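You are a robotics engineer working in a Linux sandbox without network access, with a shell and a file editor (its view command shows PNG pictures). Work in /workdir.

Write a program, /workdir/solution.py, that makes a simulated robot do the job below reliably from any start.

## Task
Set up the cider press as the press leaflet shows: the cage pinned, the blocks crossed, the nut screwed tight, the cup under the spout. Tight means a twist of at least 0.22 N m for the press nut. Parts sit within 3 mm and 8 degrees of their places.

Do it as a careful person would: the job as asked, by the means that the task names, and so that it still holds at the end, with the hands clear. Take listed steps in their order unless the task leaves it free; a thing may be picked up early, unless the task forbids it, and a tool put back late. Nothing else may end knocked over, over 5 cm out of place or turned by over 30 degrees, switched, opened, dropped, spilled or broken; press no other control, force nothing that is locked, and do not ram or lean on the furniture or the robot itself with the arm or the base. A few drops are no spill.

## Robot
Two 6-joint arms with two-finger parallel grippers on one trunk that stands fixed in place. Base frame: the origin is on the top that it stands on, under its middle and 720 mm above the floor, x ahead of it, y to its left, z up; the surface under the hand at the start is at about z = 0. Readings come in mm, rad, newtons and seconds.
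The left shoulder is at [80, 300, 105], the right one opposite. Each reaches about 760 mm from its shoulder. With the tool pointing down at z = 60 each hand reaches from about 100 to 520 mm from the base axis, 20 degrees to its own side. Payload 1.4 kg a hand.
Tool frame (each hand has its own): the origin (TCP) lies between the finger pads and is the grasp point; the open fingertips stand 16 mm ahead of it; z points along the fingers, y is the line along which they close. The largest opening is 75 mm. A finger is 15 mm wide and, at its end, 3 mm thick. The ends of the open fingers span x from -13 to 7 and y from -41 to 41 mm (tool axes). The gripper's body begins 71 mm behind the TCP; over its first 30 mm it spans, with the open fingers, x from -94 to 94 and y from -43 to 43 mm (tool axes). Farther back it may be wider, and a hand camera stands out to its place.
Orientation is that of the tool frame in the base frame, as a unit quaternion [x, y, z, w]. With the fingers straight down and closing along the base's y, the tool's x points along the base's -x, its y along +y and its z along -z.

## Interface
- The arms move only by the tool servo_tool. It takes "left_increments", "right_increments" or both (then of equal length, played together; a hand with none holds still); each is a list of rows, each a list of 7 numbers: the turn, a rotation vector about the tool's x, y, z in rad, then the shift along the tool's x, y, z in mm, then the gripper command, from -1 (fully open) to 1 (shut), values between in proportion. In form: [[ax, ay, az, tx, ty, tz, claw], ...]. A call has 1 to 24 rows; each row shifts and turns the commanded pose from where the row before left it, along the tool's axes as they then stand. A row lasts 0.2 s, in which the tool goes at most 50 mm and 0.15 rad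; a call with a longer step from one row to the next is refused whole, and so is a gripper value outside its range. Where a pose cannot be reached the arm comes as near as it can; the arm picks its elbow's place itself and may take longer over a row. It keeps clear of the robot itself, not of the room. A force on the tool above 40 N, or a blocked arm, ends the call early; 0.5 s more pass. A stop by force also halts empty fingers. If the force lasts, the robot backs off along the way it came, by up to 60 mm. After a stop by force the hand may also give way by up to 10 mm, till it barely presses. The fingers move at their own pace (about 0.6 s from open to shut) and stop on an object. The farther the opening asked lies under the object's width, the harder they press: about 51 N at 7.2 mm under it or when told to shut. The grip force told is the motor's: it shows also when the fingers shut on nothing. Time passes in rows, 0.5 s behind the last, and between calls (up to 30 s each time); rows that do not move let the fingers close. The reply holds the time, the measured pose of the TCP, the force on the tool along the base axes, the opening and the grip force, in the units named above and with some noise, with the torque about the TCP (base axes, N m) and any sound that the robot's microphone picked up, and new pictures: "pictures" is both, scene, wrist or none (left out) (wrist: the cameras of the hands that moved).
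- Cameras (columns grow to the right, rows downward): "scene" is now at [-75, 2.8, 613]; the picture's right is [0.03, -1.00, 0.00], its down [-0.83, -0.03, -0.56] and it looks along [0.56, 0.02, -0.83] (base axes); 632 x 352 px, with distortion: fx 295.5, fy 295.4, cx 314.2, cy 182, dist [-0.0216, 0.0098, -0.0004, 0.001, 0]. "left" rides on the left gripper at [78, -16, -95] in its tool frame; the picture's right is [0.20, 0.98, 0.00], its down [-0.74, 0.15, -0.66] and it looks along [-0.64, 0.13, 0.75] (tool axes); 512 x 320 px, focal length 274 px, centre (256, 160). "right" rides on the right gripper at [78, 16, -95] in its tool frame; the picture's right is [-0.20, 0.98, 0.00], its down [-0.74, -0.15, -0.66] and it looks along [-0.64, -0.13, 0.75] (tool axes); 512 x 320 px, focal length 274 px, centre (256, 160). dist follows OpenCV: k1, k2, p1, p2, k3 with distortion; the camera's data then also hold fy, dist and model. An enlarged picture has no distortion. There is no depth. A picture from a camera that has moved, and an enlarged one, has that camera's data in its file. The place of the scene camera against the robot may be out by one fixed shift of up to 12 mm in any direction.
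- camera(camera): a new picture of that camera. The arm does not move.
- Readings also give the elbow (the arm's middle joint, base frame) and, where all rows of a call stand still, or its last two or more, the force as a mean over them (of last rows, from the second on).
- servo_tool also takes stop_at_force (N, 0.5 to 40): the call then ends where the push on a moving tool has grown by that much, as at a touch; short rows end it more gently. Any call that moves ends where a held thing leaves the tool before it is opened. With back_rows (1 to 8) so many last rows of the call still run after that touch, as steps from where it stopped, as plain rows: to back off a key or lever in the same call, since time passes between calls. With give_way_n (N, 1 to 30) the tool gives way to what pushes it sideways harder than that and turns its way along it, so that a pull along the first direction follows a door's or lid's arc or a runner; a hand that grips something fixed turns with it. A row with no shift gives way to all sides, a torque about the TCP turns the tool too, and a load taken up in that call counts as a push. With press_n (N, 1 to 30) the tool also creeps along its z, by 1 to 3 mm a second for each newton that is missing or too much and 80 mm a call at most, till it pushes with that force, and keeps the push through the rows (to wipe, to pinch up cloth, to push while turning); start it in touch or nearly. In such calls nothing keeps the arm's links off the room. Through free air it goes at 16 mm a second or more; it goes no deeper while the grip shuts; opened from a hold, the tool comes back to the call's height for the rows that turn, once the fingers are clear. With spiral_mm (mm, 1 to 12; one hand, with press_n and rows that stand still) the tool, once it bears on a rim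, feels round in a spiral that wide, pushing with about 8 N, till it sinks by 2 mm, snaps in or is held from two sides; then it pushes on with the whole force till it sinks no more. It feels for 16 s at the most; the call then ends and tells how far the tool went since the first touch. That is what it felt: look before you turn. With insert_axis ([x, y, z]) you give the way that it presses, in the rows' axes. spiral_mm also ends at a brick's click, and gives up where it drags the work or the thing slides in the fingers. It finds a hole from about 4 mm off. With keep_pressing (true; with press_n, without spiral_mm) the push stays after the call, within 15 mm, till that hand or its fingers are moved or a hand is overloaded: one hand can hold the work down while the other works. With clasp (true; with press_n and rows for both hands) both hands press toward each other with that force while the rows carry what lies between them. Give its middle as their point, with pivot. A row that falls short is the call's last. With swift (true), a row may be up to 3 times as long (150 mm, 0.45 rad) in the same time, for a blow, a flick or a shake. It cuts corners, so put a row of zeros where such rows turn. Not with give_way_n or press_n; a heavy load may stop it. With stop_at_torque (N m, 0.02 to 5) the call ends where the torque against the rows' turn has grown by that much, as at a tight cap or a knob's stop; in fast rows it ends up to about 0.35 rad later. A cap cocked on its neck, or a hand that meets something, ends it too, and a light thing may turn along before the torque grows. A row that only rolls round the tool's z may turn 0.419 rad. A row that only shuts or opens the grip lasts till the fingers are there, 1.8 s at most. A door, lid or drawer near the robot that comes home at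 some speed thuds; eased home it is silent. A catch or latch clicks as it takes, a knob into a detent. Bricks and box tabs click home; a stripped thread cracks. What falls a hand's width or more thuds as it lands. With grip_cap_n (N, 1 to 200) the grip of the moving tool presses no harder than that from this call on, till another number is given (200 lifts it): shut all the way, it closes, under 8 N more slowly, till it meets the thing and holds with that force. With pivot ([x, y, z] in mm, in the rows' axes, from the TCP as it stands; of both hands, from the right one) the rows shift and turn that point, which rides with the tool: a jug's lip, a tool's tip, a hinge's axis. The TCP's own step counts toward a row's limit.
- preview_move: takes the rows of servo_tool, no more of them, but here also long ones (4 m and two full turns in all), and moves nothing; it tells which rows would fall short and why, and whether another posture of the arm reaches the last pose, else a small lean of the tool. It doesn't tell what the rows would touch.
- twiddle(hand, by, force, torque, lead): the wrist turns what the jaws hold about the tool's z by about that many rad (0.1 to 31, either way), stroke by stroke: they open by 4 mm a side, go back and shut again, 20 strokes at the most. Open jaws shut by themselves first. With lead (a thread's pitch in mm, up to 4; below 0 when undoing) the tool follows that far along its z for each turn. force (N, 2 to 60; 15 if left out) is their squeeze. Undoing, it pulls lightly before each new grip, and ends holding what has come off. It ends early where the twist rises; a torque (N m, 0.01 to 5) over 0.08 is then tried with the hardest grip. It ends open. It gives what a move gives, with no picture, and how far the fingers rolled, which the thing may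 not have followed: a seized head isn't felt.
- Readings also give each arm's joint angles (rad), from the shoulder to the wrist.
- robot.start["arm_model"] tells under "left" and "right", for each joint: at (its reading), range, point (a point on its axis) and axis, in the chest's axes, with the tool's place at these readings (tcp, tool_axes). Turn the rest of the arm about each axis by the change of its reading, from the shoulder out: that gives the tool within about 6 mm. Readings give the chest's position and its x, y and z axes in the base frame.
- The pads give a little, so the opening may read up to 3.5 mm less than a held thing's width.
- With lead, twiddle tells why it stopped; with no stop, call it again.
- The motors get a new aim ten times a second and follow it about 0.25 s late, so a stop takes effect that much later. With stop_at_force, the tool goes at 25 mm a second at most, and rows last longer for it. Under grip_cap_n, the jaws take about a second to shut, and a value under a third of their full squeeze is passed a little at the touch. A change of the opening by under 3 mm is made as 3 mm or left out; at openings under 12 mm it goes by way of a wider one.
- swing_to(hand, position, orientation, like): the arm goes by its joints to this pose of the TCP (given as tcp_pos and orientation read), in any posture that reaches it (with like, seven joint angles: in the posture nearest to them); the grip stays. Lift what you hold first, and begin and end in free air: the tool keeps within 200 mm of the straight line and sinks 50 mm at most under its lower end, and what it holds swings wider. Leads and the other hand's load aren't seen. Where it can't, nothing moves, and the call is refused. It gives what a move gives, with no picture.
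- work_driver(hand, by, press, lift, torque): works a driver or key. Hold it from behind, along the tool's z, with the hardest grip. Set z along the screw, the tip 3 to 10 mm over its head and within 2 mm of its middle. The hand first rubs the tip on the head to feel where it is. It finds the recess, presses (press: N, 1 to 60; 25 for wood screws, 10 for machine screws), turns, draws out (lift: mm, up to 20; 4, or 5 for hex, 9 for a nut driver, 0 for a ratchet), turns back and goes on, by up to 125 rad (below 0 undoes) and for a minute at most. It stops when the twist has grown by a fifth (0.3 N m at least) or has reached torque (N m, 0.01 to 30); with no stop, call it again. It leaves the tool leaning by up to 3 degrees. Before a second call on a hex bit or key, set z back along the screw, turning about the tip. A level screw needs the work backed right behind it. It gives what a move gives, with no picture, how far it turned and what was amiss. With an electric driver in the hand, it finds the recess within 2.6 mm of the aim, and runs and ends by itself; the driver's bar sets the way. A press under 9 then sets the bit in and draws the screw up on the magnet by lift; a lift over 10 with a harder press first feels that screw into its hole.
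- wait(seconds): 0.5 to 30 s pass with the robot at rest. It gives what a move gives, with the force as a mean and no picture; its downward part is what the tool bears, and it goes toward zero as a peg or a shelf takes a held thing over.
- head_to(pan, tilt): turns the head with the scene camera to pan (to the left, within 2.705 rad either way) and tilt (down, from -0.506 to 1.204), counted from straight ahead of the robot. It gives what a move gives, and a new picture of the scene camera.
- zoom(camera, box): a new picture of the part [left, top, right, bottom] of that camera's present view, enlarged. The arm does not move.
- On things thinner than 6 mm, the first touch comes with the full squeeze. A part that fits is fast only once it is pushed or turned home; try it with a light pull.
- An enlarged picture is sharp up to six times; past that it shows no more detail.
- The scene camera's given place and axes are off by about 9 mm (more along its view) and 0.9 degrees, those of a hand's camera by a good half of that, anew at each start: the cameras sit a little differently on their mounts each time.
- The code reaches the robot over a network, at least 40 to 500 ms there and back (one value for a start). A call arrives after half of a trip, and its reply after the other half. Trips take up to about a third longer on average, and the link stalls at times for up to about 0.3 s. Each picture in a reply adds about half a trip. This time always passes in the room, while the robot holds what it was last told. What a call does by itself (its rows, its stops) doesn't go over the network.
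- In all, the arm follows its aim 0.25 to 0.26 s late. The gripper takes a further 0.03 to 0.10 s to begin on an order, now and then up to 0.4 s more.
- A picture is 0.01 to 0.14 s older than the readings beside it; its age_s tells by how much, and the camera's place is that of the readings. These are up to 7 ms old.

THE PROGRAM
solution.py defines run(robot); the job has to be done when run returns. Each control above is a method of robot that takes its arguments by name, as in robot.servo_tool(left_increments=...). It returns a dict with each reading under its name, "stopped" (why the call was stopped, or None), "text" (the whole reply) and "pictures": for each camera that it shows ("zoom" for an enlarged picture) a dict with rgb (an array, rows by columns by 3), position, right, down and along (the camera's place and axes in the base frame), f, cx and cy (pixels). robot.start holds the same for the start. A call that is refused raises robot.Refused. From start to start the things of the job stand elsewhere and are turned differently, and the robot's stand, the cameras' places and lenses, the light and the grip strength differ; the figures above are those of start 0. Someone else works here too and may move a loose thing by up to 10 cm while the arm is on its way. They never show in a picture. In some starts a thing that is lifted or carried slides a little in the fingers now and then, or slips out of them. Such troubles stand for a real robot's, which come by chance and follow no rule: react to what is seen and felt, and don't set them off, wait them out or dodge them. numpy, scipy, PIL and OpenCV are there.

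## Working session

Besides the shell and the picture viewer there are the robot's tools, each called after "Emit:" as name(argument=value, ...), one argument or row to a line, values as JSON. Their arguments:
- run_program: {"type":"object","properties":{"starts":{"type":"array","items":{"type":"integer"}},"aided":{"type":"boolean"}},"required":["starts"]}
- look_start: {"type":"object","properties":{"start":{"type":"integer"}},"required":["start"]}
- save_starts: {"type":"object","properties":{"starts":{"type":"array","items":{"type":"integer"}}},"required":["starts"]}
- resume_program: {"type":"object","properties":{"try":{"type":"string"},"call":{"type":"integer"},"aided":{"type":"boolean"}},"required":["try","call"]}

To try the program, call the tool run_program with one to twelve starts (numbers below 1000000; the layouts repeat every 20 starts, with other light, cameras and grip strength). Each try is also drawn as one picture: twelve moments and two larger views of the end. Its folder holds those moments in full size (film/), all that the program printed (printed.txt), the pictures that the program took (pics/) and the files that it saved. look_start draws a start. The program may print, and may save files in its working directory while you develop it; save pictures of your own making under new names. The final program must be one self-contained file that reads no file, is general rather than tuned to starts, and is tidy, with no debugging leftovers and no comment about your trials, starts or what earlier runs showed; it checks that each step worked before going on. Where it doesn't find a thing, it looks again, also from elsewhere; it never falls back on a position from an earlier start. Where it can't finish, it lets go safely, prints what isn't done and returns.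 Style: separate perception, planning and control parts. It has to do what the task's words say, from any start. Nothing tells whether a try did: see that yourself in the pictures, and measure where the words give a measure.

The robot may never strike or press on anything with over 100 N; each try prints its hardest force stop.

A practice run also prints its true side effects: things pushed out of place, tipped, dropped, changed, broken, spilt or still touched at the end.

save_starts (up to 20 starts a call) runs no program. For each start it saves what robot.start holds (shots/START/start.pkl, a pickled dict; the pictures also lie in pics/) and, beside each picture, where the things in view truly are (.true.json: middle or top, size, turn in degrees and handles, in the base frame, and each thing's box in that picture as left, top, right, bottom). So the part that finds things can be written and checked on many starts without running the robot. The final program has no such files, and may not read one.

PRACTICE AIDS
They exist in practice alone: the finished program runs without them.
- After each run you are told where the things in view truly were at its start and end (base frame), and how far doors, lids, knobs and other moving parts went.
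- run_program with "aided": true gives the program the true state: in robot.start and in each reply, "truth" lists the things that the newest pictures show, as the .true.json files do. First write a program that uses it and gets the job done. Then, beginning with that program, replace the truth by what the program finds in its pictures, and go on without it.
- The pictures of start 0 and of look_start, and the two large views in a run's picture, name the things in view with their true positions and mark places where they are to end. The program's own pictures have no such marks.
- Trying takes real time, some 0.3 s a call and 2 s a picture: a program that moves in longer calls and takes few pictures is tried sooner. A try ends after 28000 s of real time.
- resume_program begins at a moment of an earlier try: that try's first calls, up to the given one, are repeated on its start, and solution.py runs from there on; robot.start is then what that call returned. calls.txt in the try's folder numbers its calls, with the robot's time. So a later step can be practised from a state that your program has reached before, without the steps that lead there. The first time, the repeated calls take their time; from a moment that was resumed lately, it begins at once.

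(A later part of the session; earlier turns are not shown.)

```bash
cd /workdir && cat src/a_geometry.py src/b_shapes.py
```

```text
"""Sets up the cider press as its leaflet shows.

The file has these parts: geometry, shapes, perception, planning, control and the job itself.
Lengths are in mm and angles in rad. A pose is a 4 x 4 matrix; a twist is (shift, turn).
"""
import functools
import itertools
import math

import cv2
import numpy as np
from scipy.spatial import ConvexHull
from scipy.spatial.transform import Rotation

# ======================================================================================
# Geometry and arm kinematics
# ======================================================================================

SIDE = {"left": 1, "right": -1}
JOINT_LOW = np.array([-2.583, -1.535, 0.035, -1.535, 0.035, -2.059])
JOINT_HIGH = np.array([3.019, 2.059, 3.054, 1.535, 3.106, 2.059])
UPPER_ARM, FOREARM, FOREARM_BEND, WRIST = 264.0, 252.24, 0.2402, 74.0
TCP_FROM_WRIST, CAMERA_AT = np.array([44.0, 0.0, 166.2]), np.array([77.8, -16.1, -95.0])
UP = np.array([0.0, 0.0, 1.0])


def rot(vector):
    return cv2.Rodrigues(np.array(vector, float))[0]


def rotvec(R):
    return Rotation.from_matrix(R).as_rotvec()


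def rx(a):
    c, s = math.cos(a), math.sin(a)
    return np.array([[1, 0, 0], [0, c, -s], [0, s, c]])


def ry(a):
    c, s = math.cos(a), math.sin(a)
    return np.array([[c, 0, s], [0, 1, 0], [-s, 0, c]])


def rz(a):
    c, s = math.cos(a), math.sin(a)
    return np.array([[c, -s, 0], [s, c, 0], [0, 0, 1]])


def pose(p=(0, 0, 0), R=None):
    T = np.eye(4)
    T[:3, 3] = p
    if R is not None:
        T[:3, :3] = R
    return T


def inv(T):
    return pose(-T[:3, :3].T @ T[:3, 3], T[:3, :3].T)


def apply(T, points):
    return np.asarray(points, float) @ T[:3, :3].T + T[:3, 3]


def unit(v):
    v = np.asarray(v, float)
    return v / (np.linalg.norm(v, axis=-1, keepdims=True) + 1e-12)


def norm(v):
    return float(np.linalg.norm(v))


def skew(v):
    return np.array([[0, -v[2], v[1]], [v[2], 0, -v[0]], [-v[1], v[0], 0]])


def wrap(a):
    return (a + np.pi) % (2 * np.pi) - np.pi


def moved(T, twist):
    """The pose after a twist in its own axes."""
    return T @ pose(twist[:3], rot(twist[3:]))


def twist_between(A, B):
    D = inv(A) @ B
    return np.concatenate([D[:3, 3], rotvec(D[:3, :3])])


def shifted(T, shift):
    """The pose after a shift along the base axes."""
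    return pose(T[:3, 3] + shift, T[:3, :3])


def adjoint(T):
    """Takes a twist in the axes of T to one about the origin of T's parent frame."""
    A = np.zeros((6, 6))
    A[:3, :3] = A[3:, 3:] = T[:3, :3]
    A[:3, 3:] = skew(T[:3, 3]) @ T[:3, :3]
    return A


def heading(T):
    return math.atan2(T[1, 0], T[0, 0])


def tilt(T):
    return math.acos(np.clip(T[2, 2], -1, 1))


def facing_down(direction):
    """The least turn that makes a direction point down."""
    axis = np.cross(unit(direction), -UP)
    return rot(math.acos(-unit(direction)[2]) * (unit(axis) if norm(axis) > 1e-6 else np.array([1.0, 0, 0])))


def tool_pose(p, yaw=0.0, lean=0.0):
    """Fingers down, leaning by `lean` toward the heading `yaw`; the camera is on the near side."""
    return pose(p, rz(yaw) @ ry(np.pi - lean))


def link_frames(hand, q):
    """The frames of the six joints and of the tool."""
    s = SIDE[hand]
    frames = [pose([60, 300 * s, 105], rz(-s * q[0]))]
    for p, R in (([20, 0, 0], ry(q[1])), ([0, 0, UPPER_ARM], ry(q[2])), ([-60, 0, 245], ry(q[3])),
                 ([0, 0, WRIST], rx(-s * (q[4] - np.pi / 2))), ([0, 0, 0], rz(-s * q[5])), (TCP_FROM_WRIST, None)):
        frames.append(frames[-1] @ pose(p, R))
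    return frames


def joint_twists(hand, frames):
    """6 x 6: the twist about the base origin that each joint gives per rad."""
    s = SIDE[hand]
    axes = np.array([F[:3, k] * sign for F, k, sign in zip(frames, (2, 1, 1, 1, 0, 2), (-s, 1, 1, 1, -s, -s))])
    return np.vstack([np.cross([F[:3, 3] for F in frames[:6]], axes).T, axes.T])


def forward(hand, q):
    return link_frames(hand, q)[-1]


def inverse(hand, T):
    """The joint angles (elbow up) for a tool pose, or None beyond the arm's length."""
    s = SIDE[hand]
    wrist = T[:3, 3] - T[:3, :3] @ TCP_FROM_WRIST - [60, 300 * s, 105]
    swing = math.atan2(wrist[1], wrist[0])
    R = rz(-swing) @ T[:3, :3]
    pitch = math.atan2(R[0, 2], R[2, 2])
    pitch += 2 * np.pi * (pitch < -1)
    out = math.hypot(wrist[0], wrist[1]) - 20 - WRIST * math.sin(pitch)
    high = wrist[2] - WRIST * math.cos(pitch)
    cosine = (out ** 2 + high ** 2 - UPPER_ARM ** 2 - FOREARM ** 2) / (2 * UPPER_ARM * FOREARM)
    if abs(cosine) > 1:
        return None
    bend = math.acos(cosine)
    shoulder = math.atan2(out, high) - math.atan2(FOREARM * math.sin(bend), UPPER_ARM + FOREARM * cosine)
    elbow = bend + FOREARM_BEND
    return np.array([-s * swing, shoulder, elbow, pitch - shoulder - elbow,
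                     np.pi / 2 + s * math.asin(max(-1, min(1, R[1, 2]))), -s * math.atan2(R[1, 0], R[1, 1])])


def joint_room(q):
    """How far a posture is from the joints' ends and from the stretched arm."""
    if q is None:
        return -1.0
    return min((q - JOINT_LOW).min(), (JOINT_HIGH - q).min(), q[2] - FOREARM_BEND - 0.25)


# ======================================================================================
# Shapes: the edges that a camera sees of a thing, and the convex solids that it fills
# ======================================================================================

PLAIN, DARK, RED = 0, 1, 2  # how a face differs from what lies behind its outline


def spread_over(lengths, spacing):
    """Evenly spaced marks on a chain of edges: the edge of each and its share of that edge."""
    ends = np.cumsum(lengths)
    marks = np.arange(spacing / 2, lengths.sum() - 1e-6, spacing)
    k = np.searchsorted(ends, marks)
    return k, 1 - (ends[k] - marks) / lengths[k]


def levers(points):
    """How far the points reach from each axis."""
    return np.sqrt(((points ** 2).sum(1)[:, None] - points ** 2).max(0))


class Solids:
    """Convex solids as arrays of corners and of face planes; each has a ball round it and a wanted slack."""

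    def __init__(self, corners, planes, centres, radii, slack):
        self.corners, self.planes, self.centres, self.radii, self.slack = corners, planes, centres, radii, slack

    @staticmethod
    def padded(arrays, axis):
        size = max(a.shape[axis] for a in arrays)
        return [np.take(a, np.arange(size) % a.shape[axis], axis) for a in arrays]

    @staticmethod
    def around(clouds, slack):
        planes = [np.unique(ConvexHull(c).equations.round(4), axis=0) for c in clouds]
        centres = np.array([(c.min(0) + c.max(0)) / 2 for c in clouds])
        radii = np.array([np.linalg.norm(c - m, axis=1).max() for c, m in zip(clouds, centres)])
        return Solids(np.array(Solids.padded(clouds, 0)), np.array(Solids.padded(planes, 0)), centres, radii,
                      np.array(slack, float))

    @staticmethod
    def joined(parts):
        return Solids(np.vstack(Solids.padded([p.corners for p in parts], 1)),
                      np.vstack(Solids.padded([p.planes for p in parts], 1)), np.vstack([p.centres for p in parts]),
                      np.hstack([p.radii for p in parts]), np.hstack([p.slack for p in parts]))

    def at(self, T):
        return Solids(apply(T, self.corners), self.planes @ inv(T), apply(T, self.centres), self.radii, self.slack)

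    def gap_to(self, other, most=30.0):
        """A lower bound of the free distance between the two sets, less their slack; `most` at the most."""
        slack = self.slack[:, None] + other.slack
        apart = np.linalg.norm(self.centres[:, None] - other.centres, axis=-1) - self.radii[:, None] - other.radii
        i, k = np.nonzero(apart - slack < most)
        mine, theirs = self.planes[i], other.planes[k]
        gaps = ((theirs[..., :3] @ self.corners[i].transpose(0, 2, 1)).min(2) + theirs[..., 3]).max(1) - slack[i, k]
        near = gaps < most
        back = (mine[near, :, :3] @ other.corners[k[near]].transpose(0, 2, 1)).min(2) + mine[near, :, 3]
        return np.maximum(gaps[near], back.max(1) - slack[i, k][near]).min(initial=most)

    def hide(self, points, eye_at, margin=0.0):
        """Which points these solids, grown by the margin, hide from the eye."""
        rays = points - eye_at
        along = rays @ (self.centres - eye_at).T
        length = (rays ** 2).sum(1)[:, None]
        share = np.clip(along / length, 0, 1)
        miss = ((self.centres - eye_at) ** 2).sum(1) - 2 * share * along + share ** 2 * length
        ray, solid = np.nonzero(miss < (self.radii + max(margin, 0)) ** 2)
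        height = (self.planes[..., :3] @ eye_at + self.planes[..., 3] - margin)[solid]
        rate = (self.planes[solid, :, :3] @ rays[ray, :, None])[..., 0]
        cut = -height / np.where(abs(rate) < 1e-9, 1e-9, rate)
        enter, leave = np.where(rate < 0, cut, 0).max(1), np.where(rate >= 0, cut, 1).min(1)
        result = np.zeros(len(points), bool)
        result[ray[np.maximum(enter, 0) < np.minimum(leave, 1)]] = True
        return result

    def top_under(self, points):
        """The height of the highest solid under or over each point, and 0 where there is none."""
        side = self.planes[..., :2] @ points[:, :2].T + self.planes[..., 3:]
        rise = self.planes[..., 2:3]
        cut = -side / np.where(abs(rise) < 1e-6, 1e-6, rise)
        top, foot = np.where(rise > -1e-6, cut, np.inf).min(1), np.where(rise > -1e-6, -np.inf, cut).max(1)
        return np.where(top > foot, top, 0).max(0)


class Shape:
    def __init__(self):
        self.rows, self.clouds, self.slack = [], [], []

    def edge(self, a, b, n1, n2, weight=1.0, look=PLAIN, smooth=False):
        """An edge between faces with these normals. A smooth one shows only as an outline."""
        self.rows.append([*a, *b, *unit(n1), *unit(n2), weight, look, smooth])

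    def solid(self, corners, slack=0.0):
        self.clouds.append(np.array(corners, float))
        self.slack.append(slack)

    def brick(self, xs, ys, zs, slack=0.0):
        self.solid(list(itertools.product(xs, ys, zs)), slack)

    def cylinder(self, r, z0, z1, at=(0, 0), r1=None, slack=0.0):
        sides = 16 if r > 40 else 10
        self.solid([[at[0] + radius * math.cos(a), at[1] + radius * math.sin(a), z]
                    for a in np.arange(sides) * 2 * np.pi / sides for radius, z in ((r, z0), (r1 or r, z1))], slack)

    def prism(self, outline, z0, z1, at=np.eye(4), weights=(0.3, 1, 1), look=PLAIN, bevel=0.0, solid=True, skip=()):
        """An anticlockwise outline drawn up from z0 to z1; weights are for foot, upright and top edges."""
        P = np.array([[x, y, 0.0] for x, y in outline])
        sides = unit(np.cross(np.roll(P, -1, 0) - P, UP))

        def add(a, b, n1, n2, weight, smooth=False):
            inward = -bevel * (n1 + n2) * (not smooth)
            if weight:
                self.edge(*apply(at, [a + inward, b + inward]), at[:3, :3] @ n1, at[:3, :3] @ n2, weight, look, smooth)

        for i in set(range(len(P))) - set(skip):
            a, b = P[i], P[(i + 1) % len(P)]
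            add(a + z0 * UP, b + z0 * UP, sides[i], -UP, weights[0])
            add(a + z0 * UP, a + z1 * UP, sides[i - 1], sides[i], weights[1], sides[i - 1] @ sides[i] > 0.9)
            add(a + z1 * UP, b + z1 * UP, sides[i], UP, weights[2])
        if solid:
            self.solid(apply(at, np.vstack([P + z0 * UP, P + z1 * UP])))

    def box(self, x0, x1, y0, y1, z0, z1, **style):
        self.prism([(x0, y0), (x1, y0), (x1, y1), (x0, y1)], z0, z1, **style)

    def lathe(self, profile, at=(0, 0), look=PLAIN, arc=(0, 2 * np.pi), steps=32, outline=1.0):
        """The edges of a turned body. The profile (radius, z, weight of that rim) runs out, up and in again."""
        P = np.array(profile, float)
        angles = np.linspace(*arc, steps + 1)
        along = np.diff(P[:, :2], axis=0)
        normals = unit(np.stack([along[:, 1], -along[:, 0]], 1))
        half = (angles[1] - angles[0]) / 2

        def turned(r, z, a):
            return np.array([r * math.cos(a), r * math.sin(a), z])

        centre = np.array([*at, 0.0])
        for a, b in zip(angles, angles[1:]):
            for i, (r, z, weight) in enumerate(P):
                if 0 < i < len(P) - 1 and weight:
                    mean = r * (1 + half ** 2 / 3)
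                    self.edge(centre + turned(mean, z, a), centre + turned(mean, z, b),
                              turned(*normals[i - 1], a + half), turned(*normals[i], a + half), weight, look)
                if i < len(P) - 1 and outline and normals[i, 0] > 0.6 and abs(along[i, 1]) > 3.5:
                    self.edge(centre + turned(r, z, a), centre + turned(*P[i + 1, :2], a),
                              turned(*normals[i], a - half), turned(*normals[i], a + half), outline, look, True)

    def finish(self):
        self.rows = rows = np.array(self.rows, float).reshape(-1, 15)
        self.a, self.b, self.n1, self.n2 = (rows[:, i:i + 3] for i in (0, 3, 6, 9))
        self.weight, self.look, self.smooth = rows[:, 12], rows[:, 13].astype(int), rows[:, 14] > 0
        self.solids = Solids.around(self.clouds, self.slack)
        every = np.vstack(self.clouds)
        self.hull = every[ConvexHull(every).vertices]
        self.centre = (every.min(0) + every.max(0)) / 2
        self.radius = np.linalg.norm(every - self.centre, axis=1).max()
        self.levers = levers(every - self.centre)
        k, share = spread_over(np.linalg.norm(self.b - self.a, axis=1), 4.0)
        self.skin = np.vstack([self.hull, self.a[k] + share[:, None] * (self.b - self.a)[k]])
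        return self


class Group:
    """Several shapes, each at its pose, taken as one."""

    def __init__(self, members):
        self.a, self.b = (np.vstack([apply(T, getattr(s, end)) for s, T in members]) for end in "ab")
        self.n1, self.n2 = (np.vstack([getattr(s, n) @ T[:3, :3].T for s, T in members]) for n in ("n1", "n2"))
        self.weight, self.look, self.smooth = (np.hstack([getattr(s, name) for s, _ in members])
                                               for name in ("weight", "look", "smooth"))
        self.solids = Solids.joined([s.solids.at(T) for s, T in members])
        self.centre = self.a.mean(0)
        self.radius = np.linalg.norm(self.a - self.centre, axis=1).max()
        self.levers = levers(self.a - self.centre)


FLOOR, POMACE, SPINDLE_TOP = 50.5, 108.2, 209.0
EYE_X, LOW_EYE, HIGH_EYE, PIN_SHAFT, KNOB_Y = 86.8, (40.7, 55.3), (57.2, 72.3), 39.1, 34.0
BOARD_TOP, TIP = 10.0, 16.0
PAD = np.array([1.0, 0.0, 12.0])  # the middle of the pads' grip, in tool axes


def spout_shape(s):
    for y in (9.1, -12):
        s.box(-125, -101, y, y + 2.9, 45.2, 58.5, look=RED, weights=(1, 1, 1), skip=(1,))
    s.box(-125, -101, -9.1, 9.1, 45.2, FLOOR, look=RED, weights=(1, 0, 1), skip=(0, 1, 2))
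    return s.finish()


def press_shape():
    """The spindle is the z axis and the spout points along -x."""
    s = Shape()
    s.lathe([(0, 45, 0), (99.9, 45, 0.7), (101, 60.35, 0.7), (99.35, 63.1, 0.6), (95.9, 60.8, 0.5), (95.2, FLOOR, 0),
             (0, FLOOR, 0)], look=RED, arc=(-3.017, 3.017), steps=40)
    s.cylinder(98, 0, 50, r1=99)
    for a in np.radians(np.arange(-150, 151, 30)):
        s.solid([[r * math.cos(a + b), r * math.sin(a + b), z]
                 for b in (-0.25, 0.25) for r in (99.5, 101) for z in (50, 60.5)], slack=2)
    s.lathe([(90, FLOOR, 0), (63.2, FLOOR, 0.7), (63.2, 104, 1), (59.1, POMACE, 0.5), (0, POMACE, 0)], steps=40)
    s.cylinder(63.2, FLOOR, 104)
    s.cylinder(63.2, 104, POMACE, r1=59.1)
    s.lathe([(0, POMACE, 0), (5.6, POMACE, 0), (5.6, 203, 0), (3.85, SPINDLE_TOP, 1), (0, SPINDLE_TOP, 0)], steps=24)
    s.cylinder(5.6, POMACE, 203, slack=1)
    s.cylinder(5.6, 203, SPINDLE_TOP, r1=3.85, slack=2)
    return spout_shape(s)


def eyes_shape(s, eye_foot, eye_top):
    for side in (1, -1):
        s.lathe([(0, eye_foot, 0), (8.14, eye_foot, 1), (8.14, eye_top, 1), (5.05, eye_top, 0.5), (4, eye_top - 1.5, 0)],
                at=(side * EYE_X, 0), look=DARK, steps=20)
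        s.cylinder(8.14, eye_foot, eye_top, (side * EYE_X, 0))
        s.solid([[side * x, y, z] for x, y in ((77, 4), (74, 21), (92, 7), (85, 3)) for z in (eye_foot, eye_top)])
    return s.finish()


def half_shape(eye_foot, eye_top):
    """The cage's axis is the z axis, the staves stand at y > 0 and the eyes lie on the x axis."""
    s = Shape()
    for a in np.radians(np.arange(10, 180, 20)):
        s.box(65.25, 75.27, -9.84, 9.84, 0, 85, at=pose(R=rz(a)), weights=(0.3, 0.6, 1), bevel=0.3)
    angles = np.linspace(0.02, np.pi - 0.02, 19)
    rim = np.column_stack([np.cos(angles), np.sin(angles), 0 * angles])
    for foot, top in ((10, 23.5), (50, 63.6)):
        for a, b in zip(rim, rim[1:]):
            s.edge(76.7 * a + foot * UP, 76.7 * b + foot * UP, a + b, -UP, 1, DARK, True)
            s.edge(75.2 * a + top * UP, 75.2 * b + top * UP, a + b, 0.02 * UP - a - b, 1, DARK, True)
        for a in np.radians(np.arange(20, 170, 20)):
            s.solid([[r * math.cos(a + b), r * math.sin(a + b), z]
                     for b in (-0.175, 0.175) for r in (75.5, 77.2) for z in (foot, top)])
    return eyes_shape(s, eye_foot, eye_top)


def pin_shape():
    s = Shape()
    s.lathe([(0, 53.3, 0), (8.5, 53.3, 1), (8.5, 68.45, 1), (7, 70, 1), (0, 70, 0)], steps=20)
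    s.lathe([(0, PIN_SHAFT, 0), (6.65, PIN_SHAFT, 1), (6.65, 53.3, 0), (0, 53.3, 0)], steps=20)
    s.lathe([(0, 0, 0), (2, 0, 0.7), (3.16, 2.5, 0), (3.16, PIN_SHAFT, 0), (0, PIN_SHAFT, 0)], steps=20)
    s.cylinder(8.5, 53.3, 69.3)
    s.cylinder(6.65, PIN_SHAFT, 53.3)
    s.cylinder(3.16, 0, PIN_SHAFT, r1=3.2)
    return s.finish()


def lid_shape():
    """The straight side runs along the x axis; the knob stands at y > 0."""
    s = Shape()
    arc = [(62.46 * math.cos(a), 62.46 * math.sin(a)) for a in np.linspace(0.0152, np.pi - 0.0152, 21)]
    notch = [(-7.9, 0.95), (-7.9, 7.9), (7.9, 7.9), (7.9, 0.95)]
    s.prism(arc + notch, 0, 11.1, weights=(0.5, 1, 1), solid=False)
    for piece in (arc[:10] + notch[3:], arc[11:] + notch[:1], arc[9:12] + notch[1:3]):
        s.solid([[x, y, z] for x, y in piece for z in (0, 11.1)])
    s.lathe([(20, 11.1, 0), (7.45, 11.1, 0.7), (7.45, 28.6, 1), (6.34, 31, 0.6), (0, 31, 0)], at=(0, KNOB_Y), steps=20)
    s.cylinder(7.45, 11.1, 29.2, (0, KNOB_Y))
    return s.finish()


def block_shape():
    s = Shape()
    s.box(-44, 44, -11, 11, 0, 22, weights=(0.5, 1, 1), bevel=0.3)
    return s.finish()


def plate_shape():
    s = Shape()
    s.box(-45, 45, -24, 24, 0, 12, weights=(0.7, 1, 1), bevel=0.3, look=RED)
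    s.lathe([(20, 12, 0), (7, 12, 1), (7, 0, 0)], steps=20)
    return s.finish()


def washer_shape():
    s = Shape()
    s.lathe([(0, 0.4, 0), (17.44, 0.4, 0.6), (17.44, 9.7, 1), (7.3, 9.7, 1), (7.3, 0, 0)], steps=24)
    s.cylinder(17.6, 0, 10)
    return s.finish()


def nut_shape():
    """The wings lie along the x axis."""
    s = Shape()
    s.lathe([(0, 0.4, 0), (15.44, 0.4, 0.6), (15.44, 25.1, 1), (6, 25.1, 0.7), (6, 0, 0)], steps=24, look=DARK)
    s.cylinder(15.6, 0, 25.5)
    for a in (0, np.pi):
        s.box(15, 40, -4.8, 4.8, 11.25, 22.3, at=pose(R=rz(a)), weights=(1, 1, 1), look=DARK, bevel=0.3, skip=(3,))
    return s.finish()


def cup_shape():
    s = Shape()
    s.lathe([(0, 0.2, 0), (22.8, 0.2, 0.2), (26.1, 4.6, 0.4), (27.9, 38, 0.7), (25.1, 38, 1), (25, 3.3, 0.6), (0, 3.3, 0)],
            steps=24, outline=0.6)
    s.cylinder(24, 0, 3)
    for a in np.arange(10) * np.pi / 5:
        s.solid([[r * math.cos(a + b), r * math.sin(a + b), z] for b in (-0.315, 0.315)
                 for r, z in ((25.9, 3), (26.6, 3), (26, 38), (28.2, 38))], slack=0.5)
    return s.finish()


def cage_board_shape():
    s = Shape()
    s.box(-124.5, 124.5, -149.5, 149.5, 0, BOARD_TOP, weights=(0.5, 0, 1))
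    for at in PIN_HOLDERS:
        s.lathe([(20, BOARD_TOP, 0), (10.9, BOARD_TOP, 0.5), (10.9, 43.1, 1), (5, 44, 0)], at=at, steps=16)
        s.cylinder(10.9, BOARD_TOP, 43.5, at)
    return s.finish()


def block_board_shape():
    s = Shape()
    s.box(-139.5, 139.5, -134.5, 134.5, 0, BOARD_TOP, weights=(0.5, 0, 1))
    for y in (54.5, 114.5):
        s.box(83, 138.4, y - 3.8, y + 3.8, BOARD_TOP, 17, weights=(1, 2, 2))
    return s.finish()


def leaflet_shape():
    s = Shape()
    s.box(0, 1.5, -211, 211, 0, 302.5, at=pose([-96, 0, 3.6], ry(0.527)), weights=(1, 1, 1), solid=False)
    s.box(-94, 97.6, -211, 211, 0, 1.5, weights=(0, 0, 1))
    s.solid([[x, y, z] for x, z in ((-96, 3.6), (56, 265), (58, 263), (50, 3.6)) for y in (-211, 211)], slack=4)
    return s.finish()


def finger_shape(side):
    """In tool axes, with the gripper shut. The sections are z, front x, inner y, outer y and back x."""
    s = Shape()
    sections = [(TIP, 6.7, 0.27, 2.83, -4), (2.4, 7.1, 0.17, 5.04, -16.1), (-11.8, 7.25, 1.05, 7.53, -29.1),
                (-32, 7.5, 2.28, 15.8, -47.5), (-46, 7.4, 3.1, 21.8, -60.1)]
    rings = [np.array([[front, side * inner, z], [front, side * outer, z], [back, side * outer, z], [back, side * inner, z]])
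             for z, front, inner, outer, back in sections]
    for n, (A, B) in enumerate(zip(rings, rings[1:])):
        faces = [side * np.cross(B[k] - A[(k + 1) % 4], B[(k + 1) % 4] - A[k]) for k in range(4)]
        for k in range(4):
            s.edge(A[k], B[k], faces[k - 1], faces[k], 1, DARK, True)
            if n == 0:
                s.edge(A[k], A[(k + 1) % 4], faces[k], UP, 2, DARK, True)
        s.solid(np.vstack([A, B]), slack=(0, 0.5, 1.5, 2)[n])
    s.solid([[x, side * y, z] for x, z in ((7.5, -46), (7.5, -70), (-93, -70), (-93, -47), (-55, -38))
             for y in (3, 27)], slack=3)
    return s.finish()


def palm_solids(hand):
    """In tool axes: the finger rails, the motor, and the camera on its stalk."""
    s = Shape()
    s.brick((-94, 8), (-45, 45), (-62, -90), slack=3)
    s.cylinder(30, -145, -90, (-44, 0), slack=4)
    s.brick((-20, 85), sorted((6 * SIDE[hand], -22 * SIDE[hand])), (-113, -128), slack=5)
    s.brick((74, 108), sorted((SIDE[hand], -33 * SIDE[hand])), (-97, -130), slack=5)
    return s.finish().solids


def link_solids():
    """The solids that ride with each of the first five joints, in that joint's frame."""
    links = [Shape() for _ in range(5)]
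    links[0].brick((-38, 55), (-42, 42), (-60, 36), slack=5)
    links[1].brick((-26, 26), (-30, 30), (30, 200), slack=8)
    links[1].brick((-36, 36), (-46, 46), (185, 300), slack=8)
    links[2].brick((-88, 20), (-36, 36), (-30, 75), slack=8)
    links[2].brick((-84, -36), (-26, 26), (75, 210), slack=8)
    links[2].brick((-92, -28), (-38, 38), (200, 277), slack=8)
    links[3].brick((-85, 34), (-38, 38), (0, 104), slack=6)
    links[4].brick((-42, 42), (-33, 33), (-32, 30), slack=6)
    return [s.finish().solids for s in links]


def stand_solids():
    """The feet of both arms and the column of the head."""
    s = Shape()
    for y in (300, -300):
        s.brick((22, 98), (y - 101, y + 101), (0, 5), slack=2)
        s.brick((22, 98), (y - 40, y + 40), (0, 60), slack=4)
    s.cylinder(50, 0, 20, slack=5)
    s.solid([[x + dx, y, z] for x, z in ((0, 0), (-110, 480)) for dx in (-45, 35) for y in (-40, 40)], slack=10)
    return s.finish().solids


PIN_HOLDERS = ((-94.5, -109.5), (-39.5, -109.5))
FINGERS = {side: finger_shape(side) for side in (1, -1)}
PALMS = {hand: palm_solids(hand) for hand in SIDE}
LINKS = link_solids()
STAND = stand_solids()


def fingers_shape(gap):
    return Group([(FINGERS[side], pose([0, side * gap / 2, 0])) for side in (1, -1)])


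@functools.lru_cache(64)
def gripper_solids(hand, gap):
    return Solids.joined([fingers_shape(gap).solids, PALMS[hand]])


def arm_solids(hand, q):
    return Solids.joined([link.at(F) for link, F in zip(LINKS, link_frames(hand, q))])


class Kind:
    """A sort of thing.

    folds: how often it looks the same in a full turn (0: it is round); lean: how far it may tilt on a board's edge;
    falls: its directions that may point down after a fall; mark: the edges that tell it from a look-alike;
    colour: a test on its brightness, redness and yellowness against its surroundings;
    cell and contrast: how coarsely it is searched for.
    """

    def __init__(self, name, shape, folds=1, count=1, lean=0.0, falls=(), mark=None, colour=None, cell=3.0, contrast=0.05):
        self.name, self.shape, self.folds, self.count, self.lean, self.falls = name, shape, folds, count, lean, falls
        self.mark, self.colour, self.cell, self.contrast = mark, colour, cell, contrast


HALF_FALLS = ((0, 1, 0), (0, -1, -0.1), (0, 0, 1))
PRESS = Kind("press", press_shape(), mark=spout_shape(Shape()))
LEAFLET = Kind("leaflet", leaflet_shape(), colour=lambda b, r, y: b - r - y > 0.3, cell=6.0, contrast=0.25)
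LOW_HALF = Kind("low-eyed half", half_shape(*LOW_EYE), lean=0.3, falls=HALF_FALLS, mark=eyes_shape(Shape(), *LOW_EYE))
HIGH_HALF = Kind("high-eyed half", half_shape(*HIGH_EYE), lean=0.3, falls=HALF_FALLS, mark=eyes_shape(Shape(), *HIGH_EYE))
PIN = Kind("pin", pin_shape(), folds=0, count=2, falls=[(1, 0, -0.1)], colour=lambda b, r, y: math.hypot(r, y) > 0.15)
LID = Kind("lid", lid_shape(), count=2, lean=0.2, falls=[(0, -0.6, 0.8)])
BLOCK = Kind("block", block_shape(), folds=2, count=4, lean=0.26, falls=[(1, 0, 0)], colour=lambda b, r, y: abs(r) > 0.08)
PLATE = Kind("plate", plate_shape(), folds=2, lean=0.3, colour=lambda b, r, y: r > 0.3)
WASHER = Kind("washer", washer_shape(), folds=0, lean=0.65, falls=[(1, 0, 0)], colour=lambda b, r, y: math.hypot(r, y) > 0.15)
NUT = Kind("nut", nut_shape(), folds=2, lean=0.5, falls=[(0, 1, 0), (0, 0, 1)], colour=lambda b, r, y: b < -0.25)
CUP = Kind("cup", cup_shape(), folds=0, lean=0.45, falls=[(1, 0, -0.05), (0, 0, 1)])
CAGE_BOARD = Kind("cage board", cage_board_shape())
BLOCK_BOARD = Kind("block board", block_board_shape())
HALVES, BOARDS = (HIGH_HALF, LOW_HALF), (CAGE_BOARD, BLOCK_BOARD)
PARTS = HALVES + (PLATE, NUT, CUP, BLOCK, LID, WASHER, PIN)
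KINDS = (PRESS, LEAFLET) + PARTS + BOARDS
```

```bash
cd /workdir && cat src/e_world.py src/f_watch.py
```

```text
# ======================================================================================
# Perception: one estimate of the cameras, the arms' errors and the things
# ======================================================================================

class Filter:
    """A Kalman filter over named poses and vectors. A pose's error is a twist in its own axes.
    A linear function of the errors is a list of terms (name, matrix)."""

    def __init__(self):
        self.value, self.slot, self.cov = {}, {}, np.zeros((0, 0))

    def add(self, key, value, cov):
        if key not in self.slot:
            self.slot[key] = slice(len(self.cov), len(self.cov) + len(cov))
            self.cov = np.pad(self.cov, (0, len(cov)))
        self.value[key] = value
        self.fade(key, 0.0, cov)

    def fade(self, key, keep, cov):
        """Keeps a share of an error and adds an independent one."""
        slot = self.slot[key]
        self.cov[slot] *= keep
        self.cov[:, slot] *= keep
        self.cov[slot, slot] += cov

    def matrix(self, terms):
        H = np.zeros((len(terms[0][1]), len(self.cov)))
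        for key, block in terms:
            H[:, self.slot[key]] += block
        return H

    def shake(self, terms, cov):
        """Adds one error that several values share; the terms tell what it does to each."""
        G = self.matrix([(key, block.T) for key, block in terms])
        self.cov += G.T @ cov @ G

    def spread(self, terms):
        H = self.matrix(terms)
        return H @ self.cov @ H.T

    def redefine(self, key, value, terms):
        A = np.eye(len(self.cov))
        A[self.slot[key]] = self.matrix(terms)
        self.value[key], self.cov = value, A @ self.cov @ A.T

    def update(self, terms, information, drive):
        """Takes in a measurement of the terms; `drive` is its information times its value."""
        H = self.matrix(terms)
        shared = self.cov @ H.T
        gain = shared @ np.linalg.inv(np.eye(len(H)) + information @ H @ shared)
        step, cov = gain @ drive, self.cov - gain @ information @ shared.T
        self.cov = (cov + cov.T) / 2
        for key, value in self.value.items():
            change = step[self.slot[key]]
            self.value[key] = moved(value, change) if value.ndim == 2 else value + change


class Thing:
    def __init__(self, kind):
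        self.kind, self.shape, self.hand = kind, kind.shape, None
        self.lost, self.fitted = False, kind is PRESS  # not where it was believed to be; a part of the press
        self.match, self.share = 0.0, 0.0  # how well the last picture matched it, and how much of it that could show


def read_pose(readings, hand):
    return pose(readings[hand + "_tcp_pos"], Rotation.from_quat(readings[hand + "_orientation"]).as_matrix())


def error_basis(q):
    """How offsets, gain errors and sag turn into errors of the joint angles."""
    sag = np.zeros((6, 3))
    sag[1, 0], sag[2, 1], sag[3, 2] = math.sin(q[1]), math.sin(q[1] + q[2]), math.sin(q[1] + q[2] + q[3])
    return np.hstack([np.eye(6), np.diag(q - [0, 0.4, 1.4, 1, np.pi / 2, 0]), sag])


class World:
    """Where everything truly is, as far as the readings and the pictures tell."""

    PLAY = variances(0.7, 0.0035)

    def __init__(self, start):
        self.filter, self.things, self.told_mount, self.told_shift = Filter(), [], {}, {hand: [] for hand in SIDE}
        self.read, self.q, self.gap = {}, {}, {}
        self.filter.add("scene", np.eye(4), variances(11.0, 0.012))
        for hand in SIDE:
            turn = read_pose(start, hand)[:3, :3].T @ Picture(start["pictures"][hand], hand).told[:3, :3]
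            self.told_mount[hand] = pose(CAMERA_AT * [1, SIDE[hand], 1], turn)
            self.filter.add((hand, "mount"), self.told_mount[hand], variances([3.5, 3.5, 5], 0.007))
            self.filter.add((hand, "joints"), np.zeros(15), np.diag([0.025] * 6 + [0.012] * 9) ** 2)
            self.filter.add((hand, "play"), np.zeros(6), self.PLAY)
        self.take(start)

    def take(self, readings):
        for hand in SIDE:
            self.gap[hand] = readings[hand + "_finger_gap"]
            self.arm_at(hand, read_pose(readings, hand), np.delete(readings[hand + "_joint angles"], 2))

    def take_picture(self, picture):
        """A hand's picture tells where that arm has come to rest, but for a fixed shift against its readings."""
        hand = picture.camera
        T = picture.told @ inv(self.told_mount[hand])
        self.told_shift[hand].append((T - self.read[hand])[:3, 3])
        self.arm_at(hand, shifted(T, -np.median(self.told_shift[hand], axis=0)), self.q[hand])

    def arm_at(self, hand, T, q):
        way = twist_between(self.read.get(hand, T), T)
        way = norm(way[:3]) + 150 * norm(way[3:])
        keep = math.exp(-way / 150) * (0.97 if way > 1 else 1)
        self.filter.value[hand, "play"] *= keep
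        self.filter.fade((hand, "play"), keep, (1 - keep ** 2) * self.PLAY)
        exact = inverse(hand, T)
        self.read[hand], self.q[hand] = T, q if exact is None or abs(exact - q).max() > 0.1 else exact

    # ---- the arms

    def joint_error(self, hand, q):
        return error_basis(q) @ self.filter.value[hand, "joints"]

    def joints(self, hand):
        return self.q[hand] + self.joint_error(hand, self.q[hand])

    def tool(self, hand):
        return moved(forward(hand, self.joints(hand)), self.filter.value[hand, "play"])

    def joints_to_read(self, hand, q):
        return q - self.joint_error(hand, q - self.joint_error(hand, q))

    def pose_to_read(self, hand, T):
        """What the arm reads when its tool is truly at a pose; None if that is out of reach."""
        q = inverse(hand, moved(T, -self.filter.value[hand, "play"]))
        return None if q is None else forward(hand, self.joints_to_read(hand, q))

    def tool_terms(self, hand):
        frames = link_frames(hand, self.joints(hand))
        return [((hand, "joints"), joint_twists(hand, frames) @ error_basis(self.q[hand])),
                ((hand, "play"), adjoint(frames[-1]))]

    def doubt(self, hand):
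        """The standard error of the tool's place."""
        A = adjoint(inv(self.tool(hand)))[:3]
        return math.sqrt(np.linalg.eigvalsh(self.filter.spread([(key, A @ J) for key, J in self.tool_terms(hand)]))[2])

    def robot_solids(self, hands=SIDE):
        return Solids.joined([solids for hand in hands for solids in (
            arm_solids(hand, self.joints(hand)), gripper_solids(hand, round(self.gap[hand])).at(self.tool(hand)))])

    # ---- the cameras

    def eye(self, picture):
        if picture.camera == "scene":
            return picture.told @ self.filter.value["scene"]
        return self.tool(picture.camera) @ self.filter.value[picture.camera, "mount"]

    def eye_terms(self, picture):
        own = adjoint(self.eye(picture))
        if picture.camera == "scene":
            return [("scene", own)]
        return self.tool_terms(picture.camera) + [((picture.camera, "mount"), own)]

    # ---- the things

    def of_kind(self, *kinds):
        return [thing for thing in self.things if thing.kind in kinds]

    def pose(self, thing):
        T = self.filter.value[thing]
        return self.tool(thing.hand) @ T if thing.hand else T

    def centre(self, thing):
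        return apply(self.pose(thing), thing.shape.centre)

    def solids(self, thing):
        return thing.shape.solids.at(self.pose(thing))

    def seen_terms(self, thing, picture):
        """The twist of a thing against a picture's eye, in the thing's axes."""
        A = adjoint(inv(self.pose(thing)))
        carried = self.tool_terms(thing.hand) if thing.hand else []
        return ([(thing, np.eye(6))] + [(key, A @ J) for key, J in carried]
                + [(key, -A @ J) for key, J in self.eye_terms(picture)])

    def slack(self, thing, shift, turn=None):
        """A covariance for a thing's pose; a held thing turns about the pads. A round thing's spin is left as it is."""
        turn = shift / thing.shape.levers if turn is None else np.full(3, turn)
        pivot = apply(inv(self.filter.value[thing]), PAD) if thing.hand else thing.shape.centre
        return about(pivot, variances(shift, turn * [1, 1, 1 if thing.kind.folds else 1e-3]))

    def loosen(self, thing, shift, turn=None):
        self.filter.fade(thing, 1.0, self.slack(thing, shift, turn))

    def jolt(self, shift, turn):
        """The press may have slid on the table, with all that is fitted to it."""
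        for press in self.of_kind(PRESS):
            terms = [(thing, adjoint(inv(self.pose(thing)) @ self.pose(press))) for thing in self.things if thing.fitted]
            self.filter.shake(terms, variances([shift, shift, 0], [0, 0, turn]))

    def put(self, thing, T, shift, turn):
        """Takes a thing to be at a pose, within these errors."""
        self.filter.add(thing, T, self.slack(thing, shift, turn))

    def add(self, kind, T):
        thing = Thing(kind)
        self.put(thing, T, 30, 0.15)
        self.things.append(thing)
        return thing

    def turn_frame(self, thing, spin):
        """Names a thing's pose anew, after a turn that leaves it the same."""
        self.filter.redefine(thing, self.filter.value[thing] @ spin, [(thing, adjoint(inv(spin)))])

    def attach(self, thing, hand, grip):
        """From now on the thing rides with the tool, which aimed at this pose on it; the fingers have centred it."""
        off = apply(inv(self.tool(hand)) @ self.pose(thing) @ grip, PAD) - PAD
        in_hand = pose(off * [1, 0, 1]) @ inv(grip)
        thing.hand, thing.fitted, A = hand, False, adjoint(inv(in_hand) @ pose(PAD))
        self.filter.add(thing, in_hand, A @ variances([1.3, 0.5, 1.3], [0.02, 0.03, 0.03]) @ A.T)

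    def detach(self, thing):
        T = self.pose(thing)
        terms = [(thing, np.eye(6))] + [(key, adjoint(inv(T)) @ J) for key, J in self.tool_terms(thing.hand)]
        thing.hand = None
        self.filter.redefine(thing, T, terms)
        self.loosen(thing, 0.7, 0.02)

    def measure(self, terms, fit, picture, floor=0.25):
        """Takes in a fit. The floor stands for the errors of the shape itself."""
        shape, eye = fit.shape, self.eye(picture)
        depth = norm(apply(fit.pose, shape.centre) - eye[:3, 3])
        error = sighting_cov(shape, fit.pose, eye, floor, floor * depth / shape.radius, 1.5 * floor / shape.levers)
        soften = np.linalg.inv(np.eye(6) + fit.information @ error)
        self.filter.update(terms, soften @ fit.information, soften @ fit.drive)

    def ground(self, points):
        boards = [self.solids(board) for board in self.of_kind(*BOARDS)]
        return Solids.joined(boards).top_under(points) if boards else np.zeros(len(points))

    def touch_down(self, thing, ground, error):
        """Takes in that a thing touches a ground, which is given as a function of points."""
        T = self.pose(thing)
        points = apply(T, thing.shape.skin)
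        gaps = points[:, 2] - ground(points)
        lowest = (adjoint(inv(pose(points[gaps.argmin()]))) @ adjoint(T))[2:3]
        self.filter.update([(thing, lowest)], np.array([[error ** -2]]), np.array([-gaps.min() * error ** -2]))

    def rest(self, thing):
        """Takes in that a thing rests on the table, on a board or in a pin holder."""
        self.touch_down(thing, lambda points: 6.0, 8.0)
        T = self.pose(thing)
        points = apply(T, thing.shape.skin[thing.shape.skin[:, 2] < 5])
        heights = np.array([self.ground(points + [x, y, 0]) for x, y in ((0, 0), (8, 0), (-8, 0), (0, 8), (0, -8))])
        if thing.kind not in PARTS:
            height, errors = 0.0, [0.3, 0.002, 0.002]
        elif thing.kind is PIN and tilt(T) < 0.3:
            height, errors = BOARD_TOP, [1.0, 0.02, 0.02]
        elif np.ptp(heights) < 2 and tilt(T) < 0.14:
            height, errors = heights.mean(), [4.0, 0.012, 0.012]
        else:
            return self.touch_down(thing, lambda points: self.ground(points).clip(max=17), 5.0)
        information = np.diag(np.array(errors) ** -2.0)
        self.filter.update([(thing, adjoint(pose(R=T[:3, :3]))[2:5])], information,
                           information @ [height - T[2, 3], T[1, 2], -T[0, 2]])


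# ======================================================================================
# Perception: taking pictures, following known things and finding missing ones
# ======================================================================================

TABLE = ((60, -580), (660, 580))
SPOTS = np.array([[x, y, 15.0] for x in range(100, 600, 40) for y in range(-540, 541, 40)])
MODEL_ERROR = {LEAFLET: 3.0, CAGE_BOARD: 1.2, BLOCK_BOARD: 2.5, CUP: 0.4}
GOOD_MATCH, SURE_FIND, LIKELY_FIND = 0.42, 0.64, 0.48


class Watcher:
    def __init__(self, robot, world):
        self.robot, self.world = robot, world
        self.scene = robot.start["pictures"]["scene"]
        self.unseen, self.fallen = SPOTS, set()

    # ---- pictures

    def aim_head(self):
        self.scene = self.robot.head_to(pan=0.0, tilt=1.0)["pictures"]["scene"]

    def zoom(self, middle, half_width):
        height, width = self.scene["rgb"].shape[:2]
        half = np.array([1, height / width]) * min(half_width, width / 2)
        middle = np.clip(middle, half, [width, height] - half)
        return self.robot.zoom(camera="scene", box=[float(v) for v in (*(middle - half), *(middle + half))])["pictures"]["zoom"]

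    def scene_picture(self, point, radius):
        """An enlarged view of a ball round a point."""
        view = Picture(self.scene, "scene")
        middle, depth = view.project(self.world.eye(view), point)
        return Picture(self.zoom(middle, max(1.8 * radius * view.f / depth, view.width / 12)), "scene")

    def table_picture(self):
        height, width = self.scene["rgb"].shape[:2]
        middle, f = np.array([width, height]) / 2, self.scene["f"]
        spots = [(u * wide, v) for v, wide in ((-0.3, 0.85), (0.13, 1)) for u in (-0.68, 0.68, 0)]
        return merged_picture([self.zoom(middle, width / 2)] + [self.zoom(middle + f * np.array(s), 0.44 * f) for s in spots])

    def hand_picture(self, hand):
        picture = Picture(self.robot.camera(camera=hand)["pictures"][hand], hand)
        self.world.take_picture(picture)
        return picture

    def robot_blockers(self, picture):
        world, own = self.world, picture.camera
        if own == "scene":
            return [(world.robot_solids(), 2 + max(world.doubt(hand) for hand in SIDE) / 2)]
        return [(fingers_shape(world.gap[own]).solids.at(world.tool(own)), 1.5),
                (world.robot_solids([hand for hand in SIDE if hand != own]), 6)]

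    # ---- following known things

    def calibrate(self, picture):
        """The fingers in a hand's own picture tell how the camera sits on the hand."""
        world, hand = self.world, picture.camera
        eye, tool = world.eye(picture), world.tool(hand)
        terms = [((hand, "mount"), -adjoint(inv(tool) @ eye))]
        fit = Fit(fingers_shape(world.gap[hand]), tool, picture, eye, world.filter.spread(terms) + variances(0.3, 0.002))
        if fit.match > GOOD_MATCH:
            world.measure(terms, fit, picture, 0.3)

    def observe(self, picture, focus=(), most=5):
        """Corrects the estimate by a picture. Returns the things that it clearly shows; marks those that it lacks."""
        world, robot = self.world, self.robot_blockers(picture)
        eye, size = world.eye(picture), {}
        for thing in (thing for thing in world.things if not thing.lost):
            pixels, depth = picture.project(eye, apply(world.pose(thing), thing.shape.skin[::5]))
            inside = pixels[picture.holds(pixels) & (depth > 20)]
            if len(inside) > 2 and thing.kind is not LEAFLET:
                size[thing] = np.ptp(inside, axis=0).sum() / (4 if thing.kind in BOARDS else 1)
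        others = sorted((thing for thing in size if thing not in focus and size[thing] > 45), key=lambda t: -size[t])
        chosen = others[:max(most - len(focus), 2)] + [thing for thing in focus if thing in size]
        self.register(picture, [thing for thing in size if not thing.hand], robot)
        return [thing for thing in sorted(chosen, key=lambda t: (t in focus and not t.fitted, -size[t]))
                if self.follow(thing, picture, robot + self.neighbours(thing, size), thing in focus)]

    def neighbours(self, thing, things):
        return [(Solids.joined([self.world.solids(t) for t in things if t is not thing and not t.lost] + [STAND]), -0.3)]

    def register(self, picture, things, blockers):
        """Where the eye's place is still in doubt, all things in view are first matched as one."""
        world, eye = self.world, self.world.eye(picture)
        if not things:
            return
        anchor = min(things, key=lambda thing: norm(world.centre(thing) - apply(eye, [0, 0, 200])))
        T, terms = world.pose(anchor), world.seen_terms(anchor, picture)
        cov = world.filter.spread(terms)
        if np.trace(about(-anchor.shape.centre, cov)[:3, :3]) > 7 ** 2:
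            group = Group([(thing.shape, inv(T) @ world.pose(thing)) for thing in things])
            fit = Fit(group, T, picture, eye, cov, blockers)
            if fit.match > 0.25:
                world.measure(terms, fit, picture, 1.5)

    def follow(self, thing, picture, blockers, closely):
        """Fits one thing; one that is watched closely is also sought a little way off. Tells whether it shows."""
        world = self.world
        if thing.kind in PARTS:
            world.loosen(thing, 0.15)
        T, eye, terms = world.pose(thing), world.eye(picture), world.seen_terms(thing, picture)
        cov = world.filter.spread(terms) + world.slack(thing, 0.5)
        fit = Fit(thing.shape, T, picture, eye, cov, blockers)
        samples = fit.samples
        if len(samples) < 16:
            return False
        share = len(samples) / samples.in_view * samples.framed
        for wider in ((3, 0.12), (8, 0.3)) if thing.hand else ((4, None),):
            if closely and thing.kind in PARTS and share > 0.2 and fit.match < 0.62:
                again = Fit(thing.shape, T, picture, eye, cov + world.slack(thing, *wider), blockers)
                if again.match > max(fit.match + 0.1 + 0.05 * thing.fitted, 0.5):
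                    world.loosen(thing, *wider)
                    fit = again
        thing.match, thing.share = fit.match, share
        if thing.kind in PARTS and not thing.hand and share > 0.4 and fit.match < (0.15 if thing.fitted else 0.25):
            thing.lost = True
        if fit.match < GOOD_MATCH - 0.08 * (thing.kind not in PARTS) or (not closely and len(samples) < 30 and share < 0.6):
            return False
        world.measure(terms, fit, picture, MODEL_ERROR.get(thing.kind, 0.25))
        return True

    def look(self, hand, focus=()):
        return self.observe(self.hand_picture(hand), focus)

    def zoom_on(self, point, radius, focus=()):
        return self.observe(self.scene_picture(point, radius), focus)

    def inspect(self, hand, thing, landmarks=()):
        """Looks at a thing from two sides, with a hand and with the head. Tells whether either shows it."""
        focus = [*landmarks, thing]
        return thing in self.look(hand, focus) + self.zoom_on(self.world.centre(thing), thing.shape.radius + 25, focus)

    def find_turn(self, thing, picture):
        """Finds how a thing with two folds has been turned about its axis."""
        world, eye = self.world, self.world.eye(picture)
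        blockers = self.robot_blockers(picture) + self.neighbours(thing, world.things)
        fits = [Fit(thing.shape, world.pose(thing) @ pose(R=rz(a)), picture, eye, variances([1, 1, 2], [0.02, 0.02, 0.12]),
                    blockers, shifts=False) for a in np.arange(16) * np.pi / 16]
        best = max(fits, key=lambda fit: fit.score * min(1.0, 0.4 + fit.seen))
        if best.match > GOOD_MATCH:
            world.put(thing, best.pose, 1.5, 0.05)
        return best.match > GOOD_MATCH

    # ---- finding missing things

    def missing(self):
        return [kind for kind in KINDS if len(self.world.of_kind(kind)) < kind.count]

    def survey(self):
        """Checks all known things in a picture of the whole table and searches it for the others."""
        world, picture = self.world, self.table_picture()
        for thing in world.things:
            thing.lost, thing.share = False, 0.0
        shown = self.observe(picture, world.things)
        world.things = [thing for thing in world.things if thing in shown or thing.kind not in PARTS
                        or not (thing.lost or (thing.share > 0.4 and not thing.fitted))]
        self.unseen = SPOTS
        self.search(picture, TABLE)

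    def search_fall(self, point):
        """Looks round a place over which something has fallen; by the press it may lie on top of other things."""
        by_press = any(norm((self.world.pose(press)[:3, 3] - point)[:2]) < 170 for press in self.world.of_kind(PRESS))
        self.search(self.scene_picture(point * [1, 1, 0] + 50 * UP, 140), (point[:2] - 150, point[:2] + 150),
                    (0, 50, 110, 155) if by_press else (0,))

    def search(self, picture, box, floors=(0,)):
        world, eye, robot = self.world, self.world.eye(picture), self.robot_blockers(picture)
        finder = Finder(picture, eye, box, robot + [(world.solids(thing), -0.3) for thing in world.things
                                                    if thing.kind not in BOARDS], floors)
        found = []
        for kinds, least, tilted in ((KINDS[:-2], SURE_FIND, False), (KINDS, LIKELY_FIND, True)):
            for kind in kinds:
                while kind in self.missing() and (thing := self.find(finder, kind, least, tilted)):
                    found.append(thing)
        for thing in sorted(found, key=lambda t: t.kind in PARTS):
            if len(floors) == 1 or all(norm((world.centre(thing) - world.pose(p)[:3, 3])[:2]) > 110 for p in world.of_kind(PRESS)):
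                world.rest(thing)
        spots = self.unseen
        covered = ~picture.holds(picture.project(eye, spots)[0], 25) | ((spots[:, :2] < box[0]) | (spots[:, :2] > box[1])).any(1)
        for solids, margin in finder.blockers:
            covered |= solids.hide(spots, eye[:3, 3], margin + 10)
        taken = Solids.joined([STAND] + [world.solids(thing) for thing in world.of_kind(PRESS, LEAFLET)]).top_under(spots) > 0
        self.unseen = spots[covered & ~taken]

    def find(self, finder, kind, least, tilted):
        world, picture = self.world, finder.picture
        known = [world.centre(thing) for thing in world.of_kind(kind)]
        fit = finder.best(kind, known, tilted or kind in self.fallen, kind in self.fallen)
        if fit.evidence < least:
            return None
        if kind in HALVES and all(half in self.missing() for half in HALVES):
            kind = max(HALVES, key=lambda half: finder.mark(half, fit.pose))
        thing = world.add(kind, world.eye(picture) @ inv(finder.eye) @ fit.pose)
        fit.drive = fit.drive - fit.information @ fit.twist
        world.measure(world.seen_terms(thing, picture), fit, picture, MODEL_ERROR.get(kind, 0.25))
        if kind not in BOARDS:
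            finder.explain(kind.shape.solids.at(fit.pose))
        return thing
```

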